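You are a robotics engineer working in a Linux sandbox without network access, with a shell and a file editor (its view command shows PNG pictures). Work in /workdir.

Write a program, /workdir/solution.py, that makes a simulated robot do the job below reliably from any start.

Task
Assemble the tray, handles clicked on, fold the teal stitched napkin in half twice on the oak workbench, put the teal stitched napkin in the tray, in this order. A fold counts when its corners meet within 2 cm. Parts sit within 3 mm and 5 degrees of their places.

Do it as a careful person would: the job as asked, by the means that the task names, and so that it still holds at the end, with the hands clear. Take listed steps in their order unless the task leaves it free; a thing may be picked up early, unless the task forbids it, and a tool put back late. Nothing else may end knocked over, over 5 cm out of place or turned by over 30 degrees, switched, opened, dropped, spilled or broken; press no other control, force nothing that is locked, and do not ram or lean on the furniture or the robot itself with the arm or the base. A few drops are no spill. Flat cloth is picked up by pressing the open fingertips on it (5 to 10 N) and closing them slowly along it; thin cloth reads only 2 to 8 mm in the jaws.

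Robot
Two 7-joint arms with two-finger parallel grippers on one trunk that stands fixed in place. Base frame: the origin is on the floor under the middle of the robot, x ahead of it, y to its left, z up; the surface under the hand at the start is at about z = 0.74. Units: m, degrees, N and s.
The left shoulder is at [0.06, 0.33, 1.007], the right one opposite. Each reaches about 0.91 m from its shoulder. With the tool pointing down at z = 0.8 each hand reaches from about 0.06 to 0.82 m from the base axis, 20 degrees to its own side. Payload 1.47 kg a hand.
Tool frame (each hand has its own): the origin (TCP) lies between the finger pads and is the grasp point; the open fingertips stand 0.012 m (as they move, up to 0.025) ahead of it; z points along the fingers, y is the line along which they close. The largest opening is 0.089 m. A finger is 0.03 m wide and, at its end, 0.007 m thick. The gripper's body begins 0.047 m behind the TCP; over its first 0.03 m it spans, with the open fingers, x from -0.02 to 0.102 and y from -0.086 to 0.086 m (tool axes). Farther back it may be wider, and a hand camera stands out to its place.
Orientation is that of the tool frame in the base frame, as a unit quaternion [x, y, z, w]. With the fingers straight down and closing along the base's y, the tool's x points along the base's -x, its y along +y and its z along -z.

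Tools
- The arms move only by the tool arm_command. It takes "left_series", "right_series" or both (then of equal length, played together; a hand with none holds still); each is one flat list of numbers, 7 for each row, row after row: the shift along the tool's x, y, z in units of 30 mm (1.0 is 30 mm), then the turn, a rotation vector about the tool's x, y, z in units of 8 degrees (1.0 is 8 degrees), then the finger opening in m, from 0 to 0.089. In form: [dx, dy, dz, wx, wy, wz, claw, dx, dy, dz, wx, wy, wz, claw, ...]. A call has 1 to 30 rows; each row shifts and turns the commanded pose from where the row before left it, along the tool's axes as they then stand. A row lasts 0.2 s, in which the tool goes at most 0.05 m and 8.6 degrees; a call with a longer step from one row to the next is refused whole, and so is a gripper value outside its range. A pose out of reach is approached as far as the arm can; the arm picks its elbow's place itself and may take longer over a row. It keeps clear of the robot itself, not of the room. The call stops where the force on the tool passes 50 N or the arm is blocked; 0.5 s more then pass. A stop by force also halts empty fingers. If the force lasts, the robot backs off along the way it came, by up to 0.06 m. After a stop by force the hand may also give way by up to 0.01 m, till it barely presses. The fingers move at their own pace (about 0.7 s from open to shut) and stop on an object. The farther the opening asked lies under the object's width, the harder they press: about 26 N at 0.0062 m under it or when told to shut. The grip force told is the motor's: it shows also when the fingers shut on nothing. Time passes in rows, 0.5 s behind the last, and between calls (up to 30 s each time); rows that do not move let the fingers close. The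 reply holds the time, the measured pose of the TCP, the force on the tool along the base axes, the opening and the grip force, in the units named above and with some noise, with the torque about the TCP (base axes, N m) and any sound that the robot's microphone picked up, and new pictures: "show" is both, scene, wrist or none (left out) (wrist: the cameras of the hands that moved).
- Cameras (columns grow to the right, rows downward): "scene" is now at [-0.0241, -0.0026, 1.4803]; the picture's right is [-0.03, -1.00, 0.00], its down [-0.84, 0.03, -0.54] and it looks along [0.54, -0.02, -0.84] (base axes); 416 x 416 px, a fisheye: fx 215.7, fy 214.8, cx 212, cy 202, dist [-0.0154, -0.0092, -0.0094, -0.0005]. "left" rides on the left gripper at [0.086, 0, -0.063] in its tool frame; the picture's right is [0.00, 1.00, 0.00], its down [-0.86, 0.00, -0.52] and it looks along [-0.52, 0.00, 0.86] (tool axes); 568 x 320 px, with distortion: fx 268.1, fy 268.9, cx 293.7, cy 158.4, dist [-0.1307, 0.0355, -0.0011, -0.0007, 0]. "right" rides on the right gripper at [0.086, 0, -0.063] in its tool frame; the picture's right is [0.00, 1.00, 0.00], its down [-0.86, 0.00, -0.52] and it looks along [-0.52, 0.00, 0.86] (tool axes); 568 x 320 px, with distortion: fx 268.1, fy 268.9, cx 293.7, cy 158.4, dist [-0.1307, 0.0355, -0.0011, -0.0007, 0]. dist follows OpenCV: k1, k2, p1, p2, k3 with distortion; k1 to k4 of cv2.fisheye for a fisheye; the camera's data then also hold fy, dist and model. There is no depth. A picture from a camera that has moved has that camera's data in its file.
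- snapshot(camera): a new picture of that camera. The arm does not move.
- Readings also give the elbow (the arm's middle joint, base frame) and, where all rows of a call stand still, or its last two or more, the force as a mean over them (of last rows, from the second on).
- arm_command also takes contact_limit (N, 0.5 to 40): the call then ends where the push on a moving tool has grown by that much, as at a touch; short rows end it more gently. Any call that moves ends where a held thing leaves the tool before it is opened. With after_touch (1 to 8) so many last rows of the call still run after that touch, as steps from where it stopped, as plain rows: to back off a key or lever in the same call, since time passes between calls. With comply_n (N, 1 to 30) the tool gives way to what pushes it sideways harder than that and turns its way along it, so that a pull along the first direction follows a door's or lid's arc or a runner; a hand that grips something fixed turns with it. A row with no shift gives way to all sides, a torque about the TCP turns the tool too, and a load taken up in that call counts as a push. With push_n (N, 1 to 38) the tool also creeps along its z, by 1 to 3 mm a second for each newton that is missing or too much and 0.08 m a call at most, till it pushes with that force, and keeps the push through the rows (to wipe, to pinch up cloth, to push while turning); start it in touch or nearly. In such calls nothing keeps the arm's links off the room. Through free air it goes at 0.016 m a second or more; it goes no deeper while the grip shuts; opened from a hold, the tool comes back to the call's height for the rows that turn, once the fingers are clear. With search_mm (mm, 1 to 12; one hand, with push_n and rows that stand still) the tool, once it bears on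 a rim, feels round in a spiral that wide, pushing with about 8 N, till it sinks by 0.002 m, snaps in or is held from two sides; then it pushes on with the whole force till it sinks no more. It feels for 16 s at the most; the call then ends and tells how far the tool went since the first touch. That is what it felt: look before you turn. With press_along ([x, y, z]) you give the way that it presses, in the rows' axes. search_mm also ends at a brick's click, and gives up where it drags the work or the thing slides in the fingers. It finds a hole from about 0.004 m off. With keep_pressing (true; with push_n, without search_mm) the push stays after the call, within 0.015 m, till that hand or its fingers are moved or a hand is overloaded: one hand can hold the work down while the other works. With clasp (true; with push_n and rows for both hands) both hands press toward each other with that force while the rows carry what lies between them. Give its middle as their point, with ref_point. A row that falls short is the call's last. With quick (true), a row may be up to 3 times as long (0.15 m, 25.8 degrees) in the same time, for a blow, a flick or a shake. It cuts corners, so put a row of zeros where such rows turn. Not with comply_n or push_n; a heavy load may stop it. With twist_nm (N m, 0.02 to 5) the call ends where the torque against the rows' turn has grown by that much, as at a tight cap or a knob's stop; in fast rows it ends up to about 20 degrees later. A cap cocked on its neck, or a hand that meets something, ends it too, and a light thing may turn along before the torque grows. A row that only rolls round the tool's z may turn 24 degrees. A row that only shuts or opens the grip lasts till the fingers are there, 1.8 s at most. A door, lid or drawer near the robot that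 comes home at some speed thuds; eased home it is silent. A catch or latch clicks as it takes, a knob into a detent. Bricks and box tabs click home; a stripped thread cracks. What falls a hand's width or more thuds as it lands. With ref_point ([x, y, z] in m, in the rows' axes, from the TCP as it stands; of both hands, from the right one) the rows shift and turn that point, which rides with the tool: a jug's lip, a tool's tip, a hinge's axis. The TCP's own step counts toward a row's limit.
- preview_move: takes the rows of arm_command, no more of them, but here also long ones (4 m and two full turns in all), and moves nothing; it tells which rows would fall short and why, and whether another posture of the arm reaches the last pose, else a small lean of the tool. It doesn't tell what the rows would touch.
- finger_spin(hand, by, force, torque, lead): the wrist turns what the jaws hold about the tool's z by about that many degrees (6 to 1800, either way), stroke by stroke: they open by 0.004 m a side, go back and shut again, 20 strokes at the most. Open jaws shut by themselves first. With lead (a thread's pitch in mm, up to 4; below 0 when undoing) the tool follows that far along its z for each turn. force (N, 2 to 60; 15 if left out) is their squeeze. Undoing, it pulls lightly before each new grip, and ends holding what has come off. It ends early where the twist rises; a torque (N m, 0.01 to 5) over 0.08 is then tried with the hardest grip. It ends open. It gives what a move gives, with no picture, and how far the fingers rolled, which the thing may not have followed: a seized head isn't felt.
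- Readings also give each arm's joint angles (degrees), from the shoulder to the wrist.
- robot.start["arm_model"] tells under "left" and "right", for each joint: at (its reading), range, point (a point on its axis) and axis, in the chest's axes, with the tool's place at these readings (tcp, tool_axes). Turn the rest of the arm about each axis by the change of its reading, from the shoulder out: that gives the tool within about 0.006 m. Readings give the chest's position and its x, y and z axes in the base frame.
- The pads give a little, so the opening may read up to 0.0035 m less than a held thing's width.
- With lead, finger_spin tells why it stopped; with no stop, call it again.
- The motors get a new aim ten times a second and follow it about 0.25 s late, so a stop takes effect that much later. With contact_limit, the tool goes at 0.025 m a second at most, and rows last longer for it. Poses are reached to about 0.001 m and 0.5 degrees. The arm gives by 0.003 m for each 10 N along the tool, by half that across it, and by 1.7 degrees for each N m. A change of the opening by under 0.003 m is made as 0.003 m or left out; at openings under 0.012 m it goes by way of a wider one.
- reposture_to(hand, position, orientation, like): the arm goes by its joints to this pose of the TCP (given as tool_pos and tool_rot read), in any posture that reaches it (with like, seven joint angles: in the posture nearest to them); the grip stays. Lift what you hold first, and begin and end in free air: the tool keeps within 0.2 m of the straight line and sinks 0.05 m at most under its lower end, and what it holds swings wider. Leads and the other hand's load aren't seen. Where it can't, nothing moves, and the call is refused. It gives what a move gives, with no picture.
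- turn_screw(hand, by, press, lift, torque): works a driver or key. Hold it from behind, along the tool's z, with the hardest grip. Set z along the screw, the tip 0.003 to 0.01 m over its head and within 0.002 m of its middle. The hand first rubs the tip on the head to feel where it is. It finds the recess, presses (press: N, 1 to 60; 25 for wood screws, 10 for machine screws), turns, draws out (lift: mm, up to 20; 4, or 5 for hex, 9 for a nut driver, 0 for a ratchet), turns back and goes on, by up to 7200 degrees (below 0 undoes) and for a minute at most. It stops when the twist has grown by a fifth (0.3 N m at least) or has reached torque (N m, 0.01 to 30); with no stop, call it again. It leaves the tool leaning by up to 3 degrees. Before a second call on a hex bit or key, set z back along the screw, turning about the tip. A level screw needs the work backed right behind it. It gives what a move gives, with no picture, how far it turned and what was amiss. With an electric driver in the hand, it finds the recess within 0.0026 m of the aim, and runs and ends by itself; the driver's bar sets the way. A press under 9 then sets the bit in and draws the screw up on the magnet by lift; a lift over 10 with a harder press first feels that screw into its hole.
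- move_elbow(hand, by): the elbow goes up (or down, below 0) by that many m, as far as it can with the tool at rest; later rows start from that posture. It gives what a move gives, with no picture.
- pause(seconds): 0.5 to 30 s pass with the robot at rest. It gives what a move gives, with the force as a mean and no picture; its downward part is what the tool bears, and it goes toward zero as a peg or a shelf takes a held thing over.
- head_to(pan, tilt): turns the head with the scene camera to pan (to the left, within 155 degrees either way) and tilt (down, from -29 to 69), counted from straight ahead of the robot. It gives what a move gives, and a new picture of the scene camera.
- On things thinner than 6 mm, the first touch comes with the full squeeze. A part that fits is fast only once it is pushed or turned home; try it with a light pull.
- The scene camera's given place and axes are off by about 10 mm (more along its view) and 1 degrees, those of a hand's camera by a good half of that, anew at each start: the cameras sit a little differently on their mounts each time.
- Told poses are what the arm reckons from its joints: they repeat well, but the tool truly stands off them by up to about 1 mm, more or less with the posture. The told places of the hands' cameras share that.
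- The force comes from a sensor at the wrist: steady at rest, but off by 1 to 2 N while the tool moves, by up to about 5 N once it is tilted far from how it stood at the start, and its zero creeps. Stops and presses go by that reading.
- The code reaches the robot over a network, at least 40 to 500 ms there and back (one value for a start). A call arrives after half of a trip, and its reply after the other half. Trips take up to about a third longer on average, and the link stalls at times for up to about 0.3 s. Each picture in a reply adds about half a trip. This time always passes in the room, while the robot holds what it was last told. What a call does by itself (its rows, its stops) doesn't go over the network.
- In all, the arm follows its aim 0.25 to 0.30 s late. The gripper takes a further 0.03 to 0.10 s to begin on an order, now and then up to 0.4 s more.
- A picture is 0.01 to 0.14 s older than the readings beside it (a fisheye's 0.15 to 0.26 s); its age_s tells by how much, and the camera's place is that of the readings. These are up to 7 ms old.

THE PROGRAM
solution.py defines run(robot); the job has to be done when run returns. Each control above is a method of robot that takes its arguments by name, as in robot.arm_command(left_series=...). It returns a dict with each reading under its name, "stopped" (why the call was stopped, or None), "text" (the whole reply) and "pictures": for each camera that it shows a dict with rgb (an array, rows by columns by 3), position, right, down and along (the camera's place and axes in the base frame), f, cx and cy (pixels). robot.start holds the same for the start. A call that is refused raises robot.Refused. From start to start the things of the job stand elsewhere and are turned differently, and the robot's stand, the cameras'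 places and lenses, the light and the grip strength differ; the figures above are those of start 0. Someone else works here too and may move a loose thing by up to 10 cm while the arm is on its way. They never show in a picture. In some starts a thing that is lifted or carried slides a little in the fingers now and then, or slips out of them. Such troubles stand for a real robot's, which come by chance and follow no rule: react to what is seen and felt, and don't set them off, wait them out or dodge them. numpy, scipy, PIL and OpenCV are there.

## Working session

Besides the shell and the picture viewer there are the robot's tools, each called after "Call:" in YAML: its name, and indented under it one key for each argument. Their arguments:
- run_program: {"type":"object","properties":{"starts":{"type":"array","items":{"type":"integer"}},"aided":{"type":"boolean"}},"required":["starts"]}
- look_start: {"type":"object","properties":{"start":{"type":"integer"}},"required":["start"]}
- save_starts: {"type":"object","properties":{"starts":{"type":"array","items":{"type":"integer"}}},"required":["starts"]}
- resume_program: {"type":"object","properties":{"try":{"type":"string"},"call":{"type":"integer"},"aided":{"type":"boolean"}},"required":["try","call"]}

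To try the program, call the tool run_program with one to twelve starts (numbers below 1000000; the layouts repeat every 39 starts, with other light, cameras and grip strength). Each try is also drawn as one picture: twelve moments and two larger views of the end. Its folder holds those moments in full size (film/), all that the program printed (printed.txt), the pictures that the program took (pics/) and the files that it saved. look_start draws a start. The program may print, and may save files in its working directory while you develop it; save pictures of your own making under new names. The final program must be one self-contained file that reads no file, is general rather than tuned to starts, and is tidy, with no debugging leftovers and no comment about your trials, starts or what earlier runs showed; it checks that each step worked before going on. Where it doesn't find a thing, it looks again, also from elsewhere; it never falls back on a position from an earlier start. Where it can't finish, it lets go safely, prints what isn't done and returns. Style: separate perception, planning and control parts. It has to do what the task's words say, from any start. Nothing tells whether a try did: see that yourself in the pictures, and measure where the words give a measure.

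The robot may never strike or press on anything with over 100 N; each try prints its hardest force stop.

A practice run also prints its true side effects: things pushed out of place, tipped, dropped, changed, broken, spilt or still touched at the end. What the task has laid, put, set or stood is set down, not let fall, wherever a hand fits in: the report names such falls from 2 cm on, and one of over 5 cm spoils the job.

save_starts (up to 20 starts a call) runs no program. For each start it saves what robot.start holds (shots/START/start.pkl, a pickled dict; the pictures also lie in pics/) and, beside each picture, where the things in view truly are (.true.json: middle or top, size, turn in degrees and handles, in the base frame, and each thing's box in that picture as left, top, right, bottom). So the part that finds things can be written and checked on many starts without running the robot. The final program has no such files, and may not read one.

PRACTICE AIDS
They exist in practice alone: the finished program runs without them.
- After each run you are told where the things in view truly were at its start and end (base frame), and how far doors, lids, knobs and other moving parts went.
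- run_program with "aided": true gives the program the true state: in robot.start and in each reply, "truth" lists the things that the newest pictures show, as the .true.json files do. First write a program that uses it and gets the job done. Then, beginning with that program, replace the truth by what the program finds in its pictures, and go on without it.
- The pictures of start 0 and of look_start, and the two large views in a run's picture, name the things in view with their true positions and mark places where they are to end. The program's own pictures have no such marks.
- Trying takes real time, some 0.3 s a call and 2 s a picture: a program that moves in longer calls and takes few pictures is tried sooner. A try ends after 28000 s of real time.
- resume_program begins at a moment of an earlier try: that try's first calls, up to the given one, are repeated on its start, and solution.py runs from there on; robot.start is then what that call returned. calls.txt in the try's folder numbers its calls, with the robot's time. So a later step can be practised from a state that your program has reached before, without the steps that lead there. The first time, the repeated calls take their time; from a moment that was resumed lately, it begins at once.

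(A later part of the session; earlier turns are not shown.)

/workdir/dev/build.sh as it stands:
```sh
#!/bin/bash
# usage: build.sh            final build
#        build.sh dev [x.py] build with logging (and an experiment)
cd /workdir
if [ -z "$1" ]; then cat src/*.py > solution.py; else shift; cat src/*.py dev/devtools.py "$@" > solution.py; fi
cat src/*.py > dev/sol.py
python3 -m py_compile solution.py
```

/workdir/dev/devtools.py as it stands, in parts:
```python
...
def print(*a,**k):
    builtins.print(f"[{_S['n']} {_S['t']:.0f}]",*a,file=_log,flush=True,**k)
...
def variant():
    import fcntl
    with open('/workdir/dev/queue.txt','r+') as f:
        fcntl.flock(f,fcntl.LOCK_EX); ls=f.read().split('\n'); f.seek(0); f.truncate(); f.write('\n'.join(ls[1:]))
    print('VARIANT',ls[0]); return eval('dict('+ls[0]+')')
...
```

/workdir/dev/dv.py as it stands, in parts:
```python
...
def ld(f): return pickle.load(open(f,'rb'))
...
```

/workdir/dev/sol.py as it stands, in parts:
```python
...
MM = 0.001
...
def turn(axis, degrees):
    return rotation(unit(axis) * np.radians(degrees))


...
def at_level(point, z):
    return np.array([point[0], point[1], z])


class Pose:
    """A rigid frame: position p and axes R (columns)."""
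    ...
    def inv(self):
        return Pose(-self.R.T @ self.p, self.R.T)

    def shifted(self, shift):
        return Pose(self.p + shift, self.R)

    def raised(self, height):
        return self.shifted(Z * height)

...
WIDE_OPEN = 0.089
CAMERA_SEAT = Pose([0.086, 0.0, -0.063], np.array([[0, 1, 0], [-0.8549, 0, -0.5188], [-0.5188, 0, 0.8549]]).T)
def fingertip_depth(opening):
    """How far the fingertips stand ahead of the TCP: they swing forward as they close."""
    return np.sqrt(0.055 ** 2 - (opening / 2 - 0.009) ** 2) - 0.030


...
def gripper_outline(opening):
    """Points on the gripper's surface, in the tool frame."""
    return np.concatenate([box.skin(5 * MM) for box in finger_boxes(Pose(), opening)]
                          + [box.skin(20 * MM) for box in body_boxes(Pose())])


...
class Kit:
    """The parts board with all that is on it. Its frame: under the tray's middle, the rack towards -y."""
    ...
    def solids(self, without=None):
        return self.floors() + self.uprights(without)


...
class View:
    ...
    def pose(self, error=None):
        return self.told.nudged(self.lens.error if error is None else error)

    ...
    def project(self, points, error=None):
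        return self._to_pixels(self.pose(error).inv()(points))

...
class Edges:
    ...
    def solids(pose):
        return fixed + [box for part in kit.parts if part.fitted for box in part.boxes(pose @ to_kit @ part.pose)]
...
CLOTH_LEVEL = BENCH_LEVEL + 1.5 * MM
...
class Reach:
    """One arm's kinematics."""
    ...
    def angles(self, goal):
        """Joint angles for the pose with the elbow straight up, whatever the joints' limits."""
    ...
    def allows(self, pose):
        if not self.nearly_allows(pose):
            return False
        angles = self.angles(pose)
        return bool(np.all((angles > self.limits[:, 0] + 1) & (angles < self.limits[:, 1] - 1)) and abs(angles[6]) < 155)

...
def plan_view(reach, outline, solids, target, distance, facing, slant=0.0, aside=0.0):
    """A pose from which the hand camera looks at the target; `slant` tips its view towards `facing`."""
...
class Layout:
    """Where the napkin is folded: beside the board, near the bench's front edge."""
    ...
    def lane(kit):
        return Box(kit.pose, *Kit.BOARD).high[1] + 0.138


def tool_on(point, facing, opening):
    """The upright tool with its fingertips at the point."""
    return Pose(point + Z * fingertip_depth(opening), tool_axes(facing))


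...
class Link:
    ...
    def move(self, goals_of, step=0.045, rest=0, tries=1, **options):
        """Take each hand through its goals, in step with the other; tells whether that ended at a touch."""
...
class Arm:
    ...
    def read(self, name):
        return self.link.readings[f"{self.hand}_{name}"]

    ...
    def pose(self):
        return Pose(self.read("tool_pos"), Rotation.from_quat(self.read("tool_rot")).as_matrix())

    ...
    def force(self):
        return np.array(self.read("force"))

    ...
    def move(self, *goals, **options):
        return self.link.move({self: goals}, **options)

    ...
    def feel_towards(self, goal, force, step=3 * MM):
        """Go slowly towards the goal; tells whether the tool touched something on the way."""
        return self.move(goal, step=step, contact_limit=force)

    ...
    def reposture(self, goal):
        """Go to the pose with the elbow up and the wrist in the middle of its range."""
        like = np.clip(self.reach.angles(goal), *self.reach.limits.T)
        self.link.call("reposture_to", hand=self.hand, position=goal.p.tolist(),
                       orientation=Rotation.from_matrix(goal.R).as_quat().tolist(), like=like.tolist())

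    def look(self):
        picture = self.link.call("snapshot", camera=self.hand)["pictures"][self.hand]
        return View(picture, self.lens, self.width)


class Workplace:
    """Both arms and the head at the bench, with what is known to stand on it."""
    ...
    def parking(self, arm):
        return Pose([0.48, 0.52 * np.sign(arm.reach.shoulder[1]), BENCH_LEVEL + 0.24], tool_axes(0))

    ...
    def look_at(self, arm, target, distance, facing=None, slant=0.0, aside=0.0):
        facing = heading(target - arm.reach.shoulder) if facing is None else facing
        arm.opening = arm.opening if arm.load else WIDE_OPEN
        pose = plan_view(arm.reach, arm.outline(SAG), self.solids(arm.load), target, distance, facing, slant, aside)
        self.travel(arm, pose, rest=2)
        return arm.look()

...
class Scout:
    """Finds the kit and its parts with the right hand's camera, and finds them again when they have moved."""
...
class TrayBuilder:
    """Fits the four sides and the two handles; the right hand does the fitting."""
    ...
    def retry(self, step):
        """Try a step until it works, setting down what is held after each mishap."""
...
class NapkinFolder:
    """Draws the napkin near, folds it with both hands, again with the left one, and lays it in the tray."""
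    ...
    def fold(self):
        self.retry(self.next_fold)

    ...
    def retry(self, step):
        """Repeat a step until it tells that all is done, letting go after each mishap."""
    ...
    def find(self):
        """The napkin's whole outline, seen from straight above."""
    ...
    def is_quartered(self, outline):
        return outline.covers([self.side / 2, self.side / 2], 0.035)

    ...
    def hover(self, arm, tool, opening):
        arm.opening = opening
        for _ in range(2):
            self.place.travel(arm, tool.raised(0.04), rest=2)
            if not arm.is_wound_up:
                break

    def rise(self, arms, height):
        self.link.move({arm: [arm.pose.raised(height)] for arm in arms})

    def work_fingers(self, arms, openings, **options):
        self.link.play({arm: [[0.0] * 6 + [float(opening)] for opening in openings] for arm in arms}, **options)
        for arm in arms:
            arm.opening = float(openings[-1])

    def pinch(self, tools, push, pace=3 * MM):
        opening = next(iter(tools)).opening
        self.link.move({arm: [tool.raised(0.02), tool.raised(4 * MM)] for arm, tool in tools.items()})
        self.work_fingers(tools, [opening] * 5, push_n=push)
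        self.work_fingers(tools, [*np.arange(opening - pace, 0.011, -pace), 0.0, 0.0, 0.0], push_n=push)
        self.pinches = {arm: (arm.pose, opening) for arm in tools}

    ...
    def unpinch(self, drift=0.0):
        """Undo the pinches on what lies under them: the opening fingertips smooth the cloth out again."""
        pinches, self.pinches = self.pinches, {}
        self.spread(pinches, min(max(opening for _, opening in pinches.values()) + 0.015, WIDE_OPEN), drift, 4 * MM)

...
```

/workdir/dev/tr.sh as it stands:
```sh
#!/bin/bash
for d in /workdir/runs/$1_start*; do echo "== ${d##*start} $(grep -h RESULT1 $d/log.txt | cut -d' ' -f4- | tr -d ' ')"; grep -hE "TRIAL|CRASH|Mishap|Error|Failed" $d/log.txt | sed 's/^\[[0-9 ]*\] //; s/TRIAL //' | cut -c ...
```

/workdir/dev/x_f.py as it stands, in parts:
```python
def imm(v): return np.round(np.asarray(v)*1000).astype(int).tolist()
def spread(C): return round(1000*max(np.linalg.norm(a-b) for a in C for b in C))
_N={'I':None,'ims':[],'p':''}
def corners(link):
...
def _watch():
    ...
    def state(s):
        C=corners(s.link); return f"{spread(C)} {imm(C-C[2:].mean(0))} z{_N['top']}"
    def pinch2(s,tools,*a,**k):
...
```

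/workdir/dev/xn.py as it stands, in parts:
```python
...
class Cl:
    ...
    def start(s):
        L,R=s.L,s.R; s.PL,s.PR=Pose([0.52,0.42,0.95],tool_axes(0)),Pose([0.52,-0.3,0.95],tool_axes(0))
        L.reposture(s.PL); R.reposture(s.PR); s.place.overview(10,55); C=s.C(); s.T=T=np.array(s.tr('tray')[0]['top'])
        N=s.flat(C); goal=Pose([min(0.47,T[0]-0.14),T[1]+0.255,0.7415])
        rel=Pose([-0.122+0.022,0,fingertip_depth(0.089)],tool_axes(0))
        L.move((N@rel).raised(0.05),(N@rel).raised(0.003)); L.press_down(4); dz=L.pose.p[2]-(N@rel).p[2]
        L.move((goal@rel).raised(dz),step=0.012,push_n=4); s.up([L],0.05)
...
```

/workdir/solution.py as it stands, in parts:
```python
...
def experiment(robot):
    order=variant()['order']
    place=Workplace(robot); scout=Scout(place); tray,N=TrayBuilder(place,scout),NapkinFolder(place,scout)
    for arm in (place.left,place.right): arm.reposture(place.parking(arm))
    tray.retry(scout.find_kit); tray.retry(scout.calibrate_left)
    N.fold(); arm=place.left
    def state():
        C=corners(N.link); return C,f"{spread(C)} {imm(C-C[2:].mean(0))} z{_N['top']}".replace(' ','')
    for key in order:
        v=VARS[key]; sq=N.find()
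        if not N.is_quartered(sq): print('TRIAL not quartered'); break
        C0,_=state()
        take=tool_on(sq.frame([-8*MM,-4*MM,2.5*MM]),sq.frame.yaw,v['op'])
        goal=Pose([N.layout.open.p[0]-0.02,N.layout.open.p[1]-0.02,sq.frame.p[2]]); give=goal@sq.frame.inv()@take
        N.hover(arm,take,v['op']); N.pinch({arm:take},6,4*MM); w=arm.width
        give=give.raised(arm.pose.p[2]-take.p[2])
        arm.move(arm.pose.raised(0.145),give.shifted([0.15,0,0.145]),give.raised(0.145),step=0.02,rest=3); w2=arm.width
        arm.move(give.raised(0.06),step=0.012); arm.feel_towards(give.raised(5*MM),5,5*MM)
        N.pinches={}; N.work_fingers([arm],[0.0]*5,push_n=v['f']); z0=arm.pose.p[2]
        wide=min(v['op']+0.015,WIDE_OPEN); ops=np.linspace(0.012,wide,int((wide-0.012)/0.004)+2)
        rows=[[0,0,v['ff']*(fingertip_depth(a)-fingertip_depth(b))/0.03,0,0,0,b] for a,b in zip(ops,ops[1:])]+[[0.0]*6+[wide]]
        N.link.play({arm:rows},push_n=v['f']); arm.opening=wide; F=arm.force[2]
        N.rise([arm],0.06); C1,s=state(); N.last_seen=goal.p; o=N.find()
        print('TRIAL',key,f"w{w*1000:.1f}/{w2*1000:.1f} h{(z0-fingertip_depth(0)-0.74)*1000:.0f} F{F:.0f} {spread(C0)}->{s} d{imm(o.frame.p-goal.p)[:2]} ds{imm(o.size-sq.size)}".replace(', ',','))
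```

View /workdir/dev/v.png

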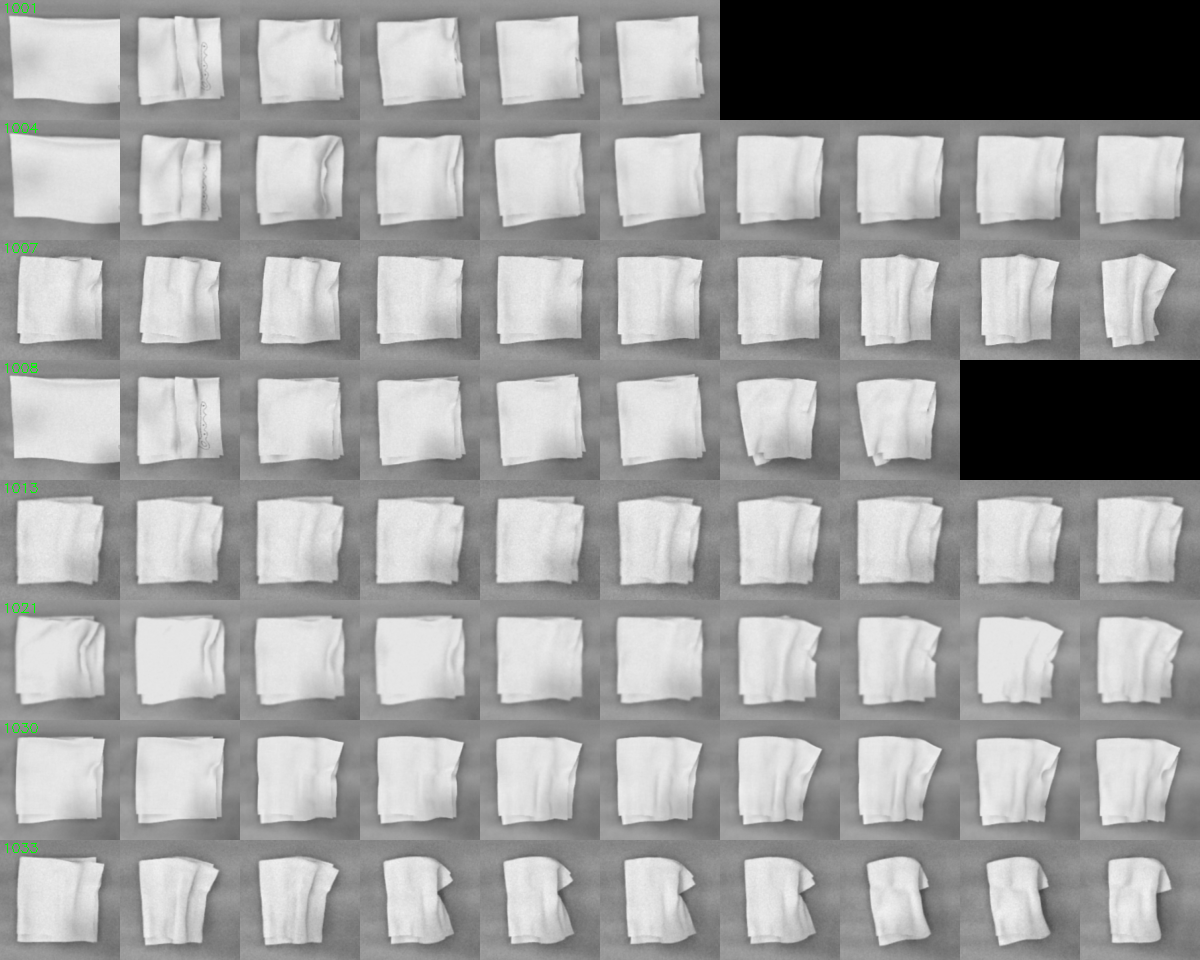

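```bash
cd /workdir; grep -B3 CRASH runs/066_start1001/log.txt | cut -c1-200; cat > dev/x_c.py <<'P'
def experiment(robot):
    place=Workplace(robot); scout=Scout(place); tray,N=TrayBuilder(place,scout),NapkinFolder(place,scout)
    for arm in (place.left,place.right): arm.reposture(place.parking(arm))
    tray.retry(scout.find_kit); tray.retry(scout.calibrate_left)
    N.fold(); arm,R=place.left,place.right; film=[]
    def state():
        C=corners(N.link); return C,f"{spread(C)} {imm(C-C[2:].mean(0))} z{_N['top']}".replace(' ','')
    def shot(p):
        V=R.look(); u,v=np.meshgrid(np.arange(-75,75,0.6),np.arange(55,-35,-0.6))
        m=V.project(at_level(p,0.74)+u[...,None]*MM*X+v[...,None]*MM*Z).astype(np.float32)
        im=cv2.remap(V.rgb[...,::-1].copy(),m[...,0],m[...,1],cv2.INTER_CUBIC); film[-1].append(np.clip(im*(225/np.percentile(im,98)),0,255).astype(np.uint8))
    goal=Pose([0.40,N.layout.open.p[1]+0.0,CLOTH_LEVEL],turn(Z,90))
    for k in range(3):
        sq=N.find(); film.append([])
        frame=sq.frame@Pose(R=turn(Z,90*(k>0)))
        C0,_=state()
        take=tool_on(frame([-8*MM,-4*MM,2.5*MM]),frame.yaw,WIDE_OPEN); give=goal@frame.inv()@take
        N.hover(arm,take,WIDE_OPEN)
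        def side(): place.look_at(R,at_level(goal.p,0.755),0.2,-90,-69)
        if k:
            side(); arm.move(take.raised(0.02),take.raised(4*MM)); N.work_fingers([arm],[WIDE_OPEN]*5,push_n=6)
            N.work_fingers([arm],np.arange(0.085,0.055,-0.004),push_n=6); shot(take.p)
            N.work_fingers([arm],[*np.arange(0.053,0.011,-0.004),0.,0.,0.],push_n=6); shot(take.p)
        else: N.pinch({arm:take},6,4*MM)
        w=arm.width; give=give.raised(arm.pose.p[2]-take.p[2])
        arm.move(arm.pose.raised(0.145),give.raised(0.145),step=0.02,rest=3); w2=arm.width
        arm.move(give.raised(0.05),step=0.012)
        if not k: side(); film[-1]+=[np.zeros((150,250,3),np.uint8)]*2
        shot(give.p); arm.move(give.raised(0.012),step=0.005); shot(give.p); arm.feel_towards(give.raised(5*MM),5,5*MM)
        N.pinches={}; N.work_fingers([arm],[0.0]*5,push_n=5); z0=arm.pose.p[2]
        N.work_fingers([arm],np.linspace(0.016,0.048,9),push_n=5); shot(give.p)
        N.work_fingers([arm],[*np.linspace(0.052,0.089,10),0.089],push_n=5); F=arm.force[2]
        N.rise([arm],0.06); shot(give.p); R.move(R.pose.shifted([0,-0.12,0.06])); C1,s=state(); N.last_seen=goal.p; o=N.find()
        print('TRIAL',k,f"w{w*1000:.1f}/{w2*1000:.1f} h{(z0-fingertip_depth(0)-0.74)*1000:.0f} F{F:.0f} {spread(C0)}->{s} d{imm(o.frame.p-goal.p)[:2]} {imm(o.size)}".replace(', ',','))
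        cv2.imwrite('side.png',np.vstack([np.hstack(r) for r in film]))
P
dev/build.sh dev dev/x_f.py dev/x_c.py; python3 - <<'P'
exec(open('/workdir/dev/dv.py').read())
st=ld('shots/28/start.pkl'); reach=Reach(st,'right'); L=Reach(st,'left')
for x,y in((.588,-.125),(.688,.025),(.638,-.025),(.588,.025)):
    kit=Kit(Pose([x,y,.74])); t=np.array([0.40,Layout.lane(kit),0.755])
    p=plan_view(reach,gripper_outline(0.089),kit.solids(),t,0.2,-90,-69); c=p@CAMERA_SEAT
    print(t,p.p*1000,c.p*1000,c.R[:,2],reach.allows(p),reach.angles(p),L.allows(tool_on(t,90,0.089)))
P
```

```text
[101 242]   . arm_c {'push_n': 9} l[473.2,253.9,768.4] F[0.0,-1.2,7.1] w4.9 J[15,13,-4,139,3,28,8] 
[102 247]   . arm_c {'push_n': 9} l[473.0,254.1,753.2] F[-1.6,0.3,8.2] w90.6 J[15,15,-4,140,3,25,8] 
[103 248]   . arm_c  l[471.7,254.6,809.4] F[-0.4,-0.1,0.2] w88.9 J[15,6,-5,139,1,35,10] stopped in row 2 (left hand): the held thing left the tool; the commanded pose is now the 
[103 248] CRASH Traceback (most recent call last):
[0.4  0.13 0.76] [400.    46.9  841.07] [400.   -58.73 826.65] [-0.    0.97 -0.25] True [ 40.42  10.53   0.   134.58  85.5   32.02  55.16] True
[0.4  0.28 0.76] [400.   196.9  841.07] [400.    91.27 826.65] [-0.    0.97 -0.25] True [ 54.32  26.62   0.   112.51  83.82  24.03  69.46] True
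[0.4  0.23 0.76] [400.   146.9  841.07] [400.    41.27 826.65] [-0.    0.97 -0.25] True [ 50.47  20.88   0.   120.59  86.37  26.27  63.39] True
[0.4  0.28 0.76] [400.   196.9  841.07] [400.    91.27 826.65] [-0.    0.97 -0.25] True [ 54.32  26.62   0.   112.51  83.82  24.03  69.46] True
```

```bash
cd /workdir; sed -i 's/0.755),0.2,-90,-69/0.755),0.225,-90,-72/' dev/x_c.py; dev/build.sh dev dev/x_f.py dev/x_c.py
```

```text
(no output)
```

Call:
run_program:
  starts: [1007,1008,1030,1021]
  aided: true

```text
start 1007: the program ran to its end; ended at 342 s after 176 calls; force stops 0; side effects: none; picture: runs/067_start1007/film.png
truly, at the start (base frame, m): notched tray side middle [0.638, -0.12, 0.767], turned 0.0 degrees; plain tray side middle [0.638, -0.166, 0.763], turned 0.0 degrees; notched tray side middle [0.638, -0.212, 0.767], turned 0.0 degrees; plain tray side middle [0.638, -0.258, 0.763], turned 0.0 degrees; brass handle middle [0.678, -0.37, 0.748], turned -46.0 degrees; brass handle middle [0.52, -0.302, 0.748], turned -77.0 degrees; teal stitched napkin middle [0.581, 0.319, 0.741], its own corners [[0.732, 0.224, 0.741], [0.68, 0.462, 0.742], [0.438, 0.412, 0.741], [0.491, 0.173, 0.743]], 100% lying open; oak workbench top [0.648, -0.29, 0.74], turned -90.0 degrees; tray top [0.638, 0.025, 0.754], turned -90.0 degrees; tray parts board middle [0.638, -0.11, 0.751], turned -90.0 degrees; napkin tray middle [0.638, 0.025, 0.75], turned -90.0 degrees
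truly, at the end (base frame, m): teal stitched napkin middle [0.394, 0.28, 0.748], its own corners [[0.435, 0.224, 0.741], [0.433, 0.218, 0.744], [0.44, 0.219, 0.744], [0.43, 0.217, 0.741]], 24% lying open; napkin tray middle [0.638, 0.025, 0.75], turned -90.0 degrees; tray parts board middle [0.638, -0.11, 0.751], turned -90.0 degrees

start 1008: the program ran to its end; ended at 374 s after 172 calls; force stops 0; side effects: none; picture: runs/067_start1008/film.png
truly, at the start (base frame, m): notched tray side middle [0.638, -0.17, 0.767], turned 0.0 degrees; plain tray side middle [0.638, -0.216, 0.763], turned 0.0 degrees; notched tray side middle [0.638, -0.262, 0.767], turned 0.0 degrees; plain tray side middle [0.638, -0.308, 0.763], turned 0.0 degrees; brass handle middle [0.688, -0.238, 0.764], turned -4.0 degrees; brass handle middle [0.567, -0.393, 0.75], turned -41.0 degrees; teal stitched napkin middle [0.648, 0.294, 0.741], its own corners [[0.814, 0.228, 0.741], [0.718, 0.453, 0.742], [0.49, 0.358, 0.741], [0.587, 0.134, 0.743]], 100% lying open; oak workbench top [0.648, -0.34, 0.74], turned -90.0 degrees; tray top [0.638, -0.025, 0.754], turned -90.0 degrees; tray parts board middle [0.638, -0.16, 0.751], turned -90.0 degrees; napkin tray middle [0.638, -0.025, 0.75], turned -90.0 degrees
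truly, at the end (base frame, m): teal stitched napkin middle [0.392, 0.232, 0.748], its own corners [[0.414, 0.175, 0.741], [0.436, 0.173, 0.746], [0.441, 0.172, 0.741], [0.433, 0.17, 0.741]], 24% lying open; tray top [0.638, -0.025, 0.754], turned -90.0 degrees; napkin tray middle [0.638, -0.025, 0.75], turned -90.0 degrees; tray parts board middle [0.638, -0.16, 0.751], turned -90.0 degrees

start 1030: the program ran to its end; ended at 369 s after 172 calls; force stops 0; side effects: none; picture: runs/067_start1030/film.png
truly, at the start (base frame, m): notched tray side middle [0.688, -0.27, 0.767], turned 0.0 degrees; plain tray side middle [0.688, -0.316, 0.763], turned 0.0 degrees; notched tray side middle [0.688, -0.362, 0.767], turned 0.0 degrees; plain tray side middle [0.688, -0.408, 0.763], turned 0.0 degrees; brass handle middle [0.762, -0.494, 0.75], turned -5.0 degrees; brass handle middle [0.584, -0.502, 0.75], turned -127.0 degrees; teal stitched napkin middle [0.745, 0.173, 0.741], its own corners [[0.827, 0.014, 0.741], [0.903, 0.246, 0.742], [0.669, 0.325, 0.741], [0.593, 0.093, 0.743]], 100% lying open; oak workbench top [0.698, -0.44, 0.74], turned -90.0 degrees; tray top [0.688, -0.125, 0.754], turned -90.0 degrees; napkin tray middle [0.688, -0.125, 0.75], turned -90.0 degrees
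truly, at the end (base frame, m): notched tray side middle [0.688, -0.27, 0.767], turned 0.0 degrees; teal stitched napkin middle [0.397, 0.131, 0.744], its own corners [[0.453, 0.076, 0.743], [0.454, 0.073, 0.751], [0.463, 0.075, 0.745], [0.449, 0.071, 0.744]], 27% lying open; tray top [0.688, -0.125, 0.754], turned -90.0 degrees; napkin tray middle [0.688, -0.125, 0.75], turned -90.0 degrees; tray parts board middle [0.688, -0.26, 0.751], turned -90.0 degrees

start 1021: the program ran to its end; ended at 340 s after 172 calls; force stops 0; side effects: none; picture: runs/067_start1021/film.png
truly, at the start (base frame, m): notched tray side middle [0.588, -0.22, 0.767], turned 0.0 degrees; plain tray side middle [0.588, -0.266, 0.763], turned 0.0 degrees; notched tray side middle [0.588, -0.312, 0.767], turned 0.0 degrees; plain tray side middle [0.588, -0.358, 0.763], turned 0.0 degrees; brass handle middle [0.609, -0.177, 0.757], turned -108.0 degrees; brass handle middle [0.479, -0.405, 0.75], turned -11.0 degrees; teal stitched napkin middle [0.559, 0.209, 0.741], its own corners [[0.667, 0.066, 0.741], [0.703, 0.308, 0.742], [0.459, 0.346, 0.741], [0.424, 0.104, 0.743]], 100% lying open; oak workbench top [0.598, -0.39, 0.74], turned -90.0 degrees; tray top [0.588, -0.075, 0.754], turned -90.0 degrees; napkin tray middle [0.588, -0.075, 0.75], turned -90.0 degrees
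truly, at the end (base frame, m): plain tray side middle [0.588, -0.266, 0.763], turned 0.0 degrees; notched tray side middle [0.588, -0.312, 0.767], turned 0.0 degrees; teal stitched napkin middle [0.402, 0.181, 0.744], its own corners [[0.465, 0.125, 0.742], [0.456, 0.123, 0.748], [0.464, 0.127, 0.748], [0.457, 0.119, 0.745]], 26% lying open; napkin tray middle [0.588, -0.075, 0.75], turned -90.0 degrees; tray parts board middle [0.588, -0.21, 0.751], turned -90.0 degrees
```

```bash
cd /workdir; dev/tr.sh 067; python3 -c "
import cv2,glob,numpy as np
cv2.imwrite('dev/v.png',np.vstack([cv2.imread(f) for f in sorted(glob.glob('runs/067_*/side.png'))]))"
```

```text
== 1007 [[6,1],[-1,1]]w[2.1,3.2]
0 w6.4/4.8 h9 F6 12->13[[4,-1,4],[12,1,0],[2,3,-1],[-2,-3,0]]z23 d[4,-3] [128,134]
1 w6.4/6.4 h5 F5 13->12[[2,-2,4],[9,-1,3],[3,3,0],[-3,-3,0]]z26 d[3,2] [128,133]
2 w6.4/6.4 h5 F5 12->11[[1,-3,3],[8,-2,3],[3,4,0],[-3,-4,0]]z30 d[3,2] [125,134]
== 1008 [[4,1],[0,0]]w[3.2,1.5]
0 w7.6/4.7 h6 F6 9->17[[3,2,7],[10,1,6],[-4,2,-3],[4,-2,4]]z18 d[7,1] [127,133]
1 w6.5/6.1 h4 F3 17->16[[3,-1,6],[10,-1,5],[-3,3,-3],[3,-3,3]]z17 d[6,-1] [128,134]
2 w7.6/7.2 h3 F5 16->27[[13,1,5],[18,-1,0],[-10,3,0],[10,-2,0]]z29 d[-2,4] [124,133]
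== 1021 [[4,1],[-2,1]]w[1.9,1.9]
0 w4.0/4.0 h4 F3 10->11[[-4,2,4],[5,5,4],[4,3,-2],[-4,-3,2]]z19 d[3,0] [124,133]
1 w4.0/4.0 h4 F6 11->12[[-4,2,5],[4,6,5],[4,3,-2],[-4,-3,2]]z19 d[4,1] [125,133]
2 w4.0/4.0 h3 F6 12->11[[-5,1,4],[3,5,4],[4,3,-2],[-4,-3,1]]z20 d[3,1] [124,133]
== 1030 [[2,1],[-1,0]]w[1.9,2.9]
0 w6.7/4.5 h10 F4 13->16[[4,-1,6],[13,1,0],[2,3,-1],[-2,-3,1]]z17 d[1,1] [128,132]
1 w4.5/3.8 h4 F5 16->16[[4,0,6],[13,2,1],[2,2,-1],[-2,-2,0]]z22 d[-1,0] [124,132]
2 w4.5/3.8 h5 F5 16->15[[3,-1,7],[12,2,1],[2,3,-1],[-2,-3,0]]z18 d[-1,0] [128,132]
```

View /workdir/dev/v.png

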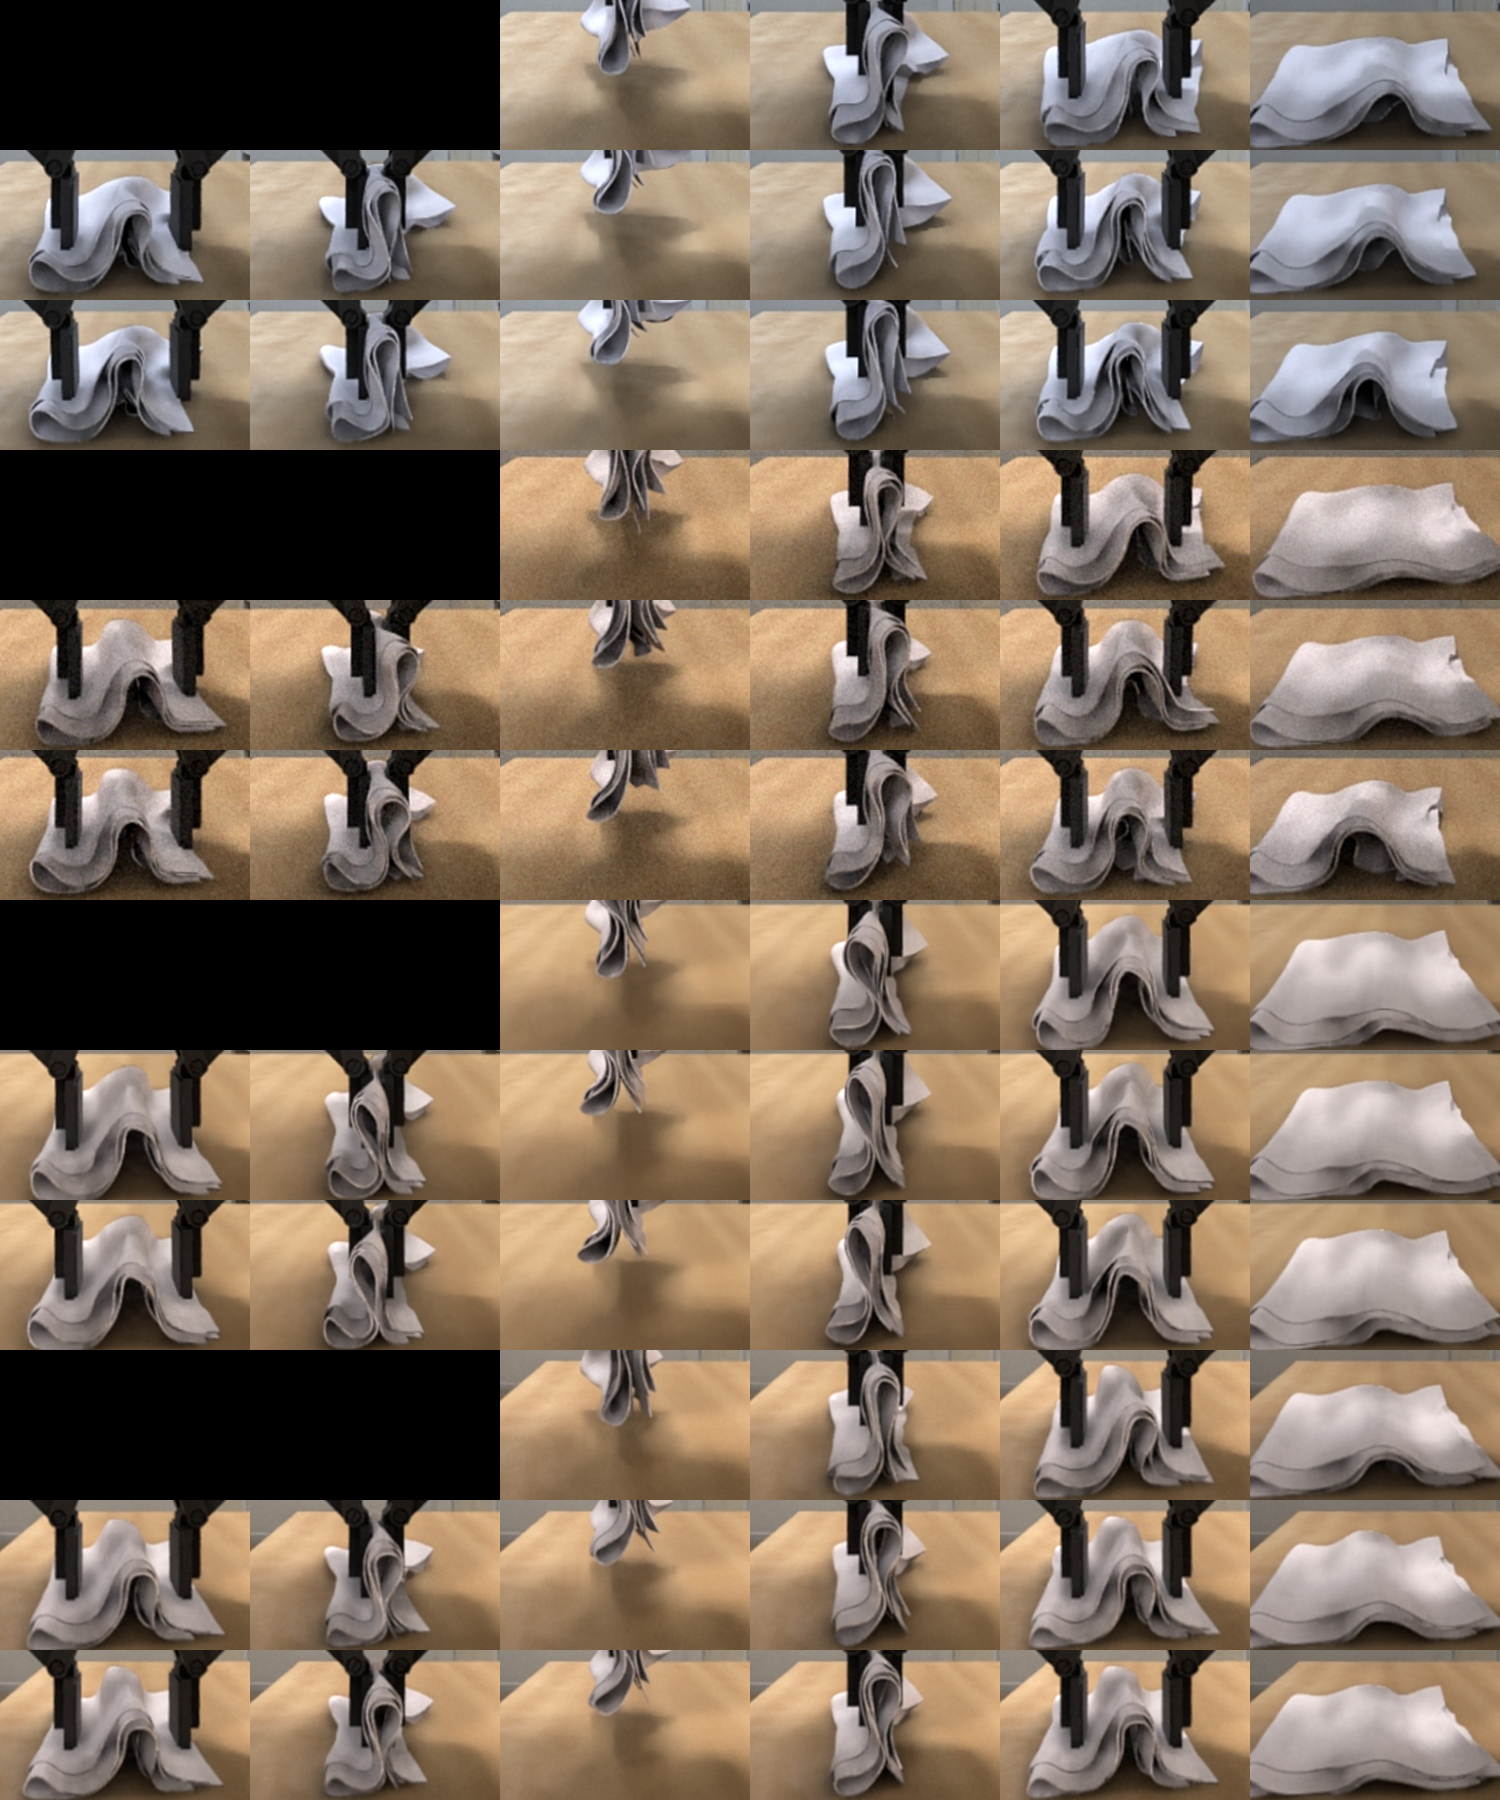

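```bash
cd /workdir; cat > dev/x_c.py <<'P'
def experiment(robot):
    v=dict(x=-8,y=-4,back=0,n=4,lean=0); v.update(variant())
    place=Workplace(robot); scout=Scout(place); tray,N=TrayBuilder(place,scout),NapkinFolder(place,scout)
    for arm in (place.left,place.right): arm.reposture(place.parking(arm))
    tray.retry(scout.find_kit); tray.retry(scout.calibrate_left)
    N.fold(); arm,R=place.left,place.right; film=[]
    def state():
        C=corners(N.link); return C,f"{spread(C)} {imm(C-C[2:].mean(0))} z{_N['top']}".replace(' ','')
    def shot(p):
        if k: return
        V=R.look(); u,w=np.meshgrid(np.arange(-80,80,0.66),np.arange(80,-25,-0.66))
        m=V.project(at_level(p,0.74)+u[...,None]*MM*X+w[...,None]*MM*Z).astype(np.float32)
        im=cv2.remap(V.rgb[...,::-1].copy(),m[...,0],m[...,1],cv2.INTER_CUBIC); film.append(np.clip(im*(225/np.percentile(im,98)),0,255).astype(np.uint8))
    goal=Pose([0.40,N.layout.open.p[1]+0.0,CLOTH_LEVEL]); sq=N.find(); C0,s=state(); print('TRIAL',v,s)
    for k in range(v['n']):
        if not N.is_quartered(sq): print('TRIAL not quartered'); break
        take=tool_on(sq.frame([v['x']*MM,v['y']*MM,2.5*MM]),sq.frame.yaw,WIDE_OPEN); give=goal@sq.frame.inv()@take
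        N.hover(arm,take,WIDE_OPEN); N.pinch({arm:take},6,4*MM)
        w=arm.width; give=give.raised(arm.pose.p[2]-take.p[2]); ahead=give.shifted(X*v['back']*MM)
        arm.move(arm.pose.raised(0.145),give.shifted([0.1,0,0.145]),ahead.raised(0.145),step=0.02,rest=3); w2=arm.width
        arm.move(ahead.raised(0.06),step=0.012)
        if not k: place.look_at(R,at_level(goal.p,0.77),0.27,-90,-76)
        shot(goal.p)
        if not k: arm.move(give.shifted([v['back']*MM*0.36,0,0.025]),step=0.005); shot(goal.p)
        arm.feel_towards(give.raised(5*MM),5,5*MM); shot(goal.p)
        N.unpinch(); F=arm.force[2]; N.rise([arm],0.06); shot(goal.p)
        if not k: R.move(R.pose.shifted([0,-0.12,0.06])); cv2.imwrite('side.png',np.hstack(film))
        C1,s=state(); N.last_seen=goal.p; sq=N.find()
        print('TRIAL',f"w{w*1000:.1f}/{w2*1000:.1f} {s} d{imm(sq.frame.p-goal.p)[:2]} {imm(sq.size)}".replace(', ',','))
P
printf 'x=-24,back=8\nx=-34,back=12\nx=-44,back=15\n%.0s' 1 2 3 > dev/queue.txt; cat dev/queue.txt | wc -l; dev/build.sh dev dev/x_f.py dev/x_c.py; nproc
```

```text
9
2
```

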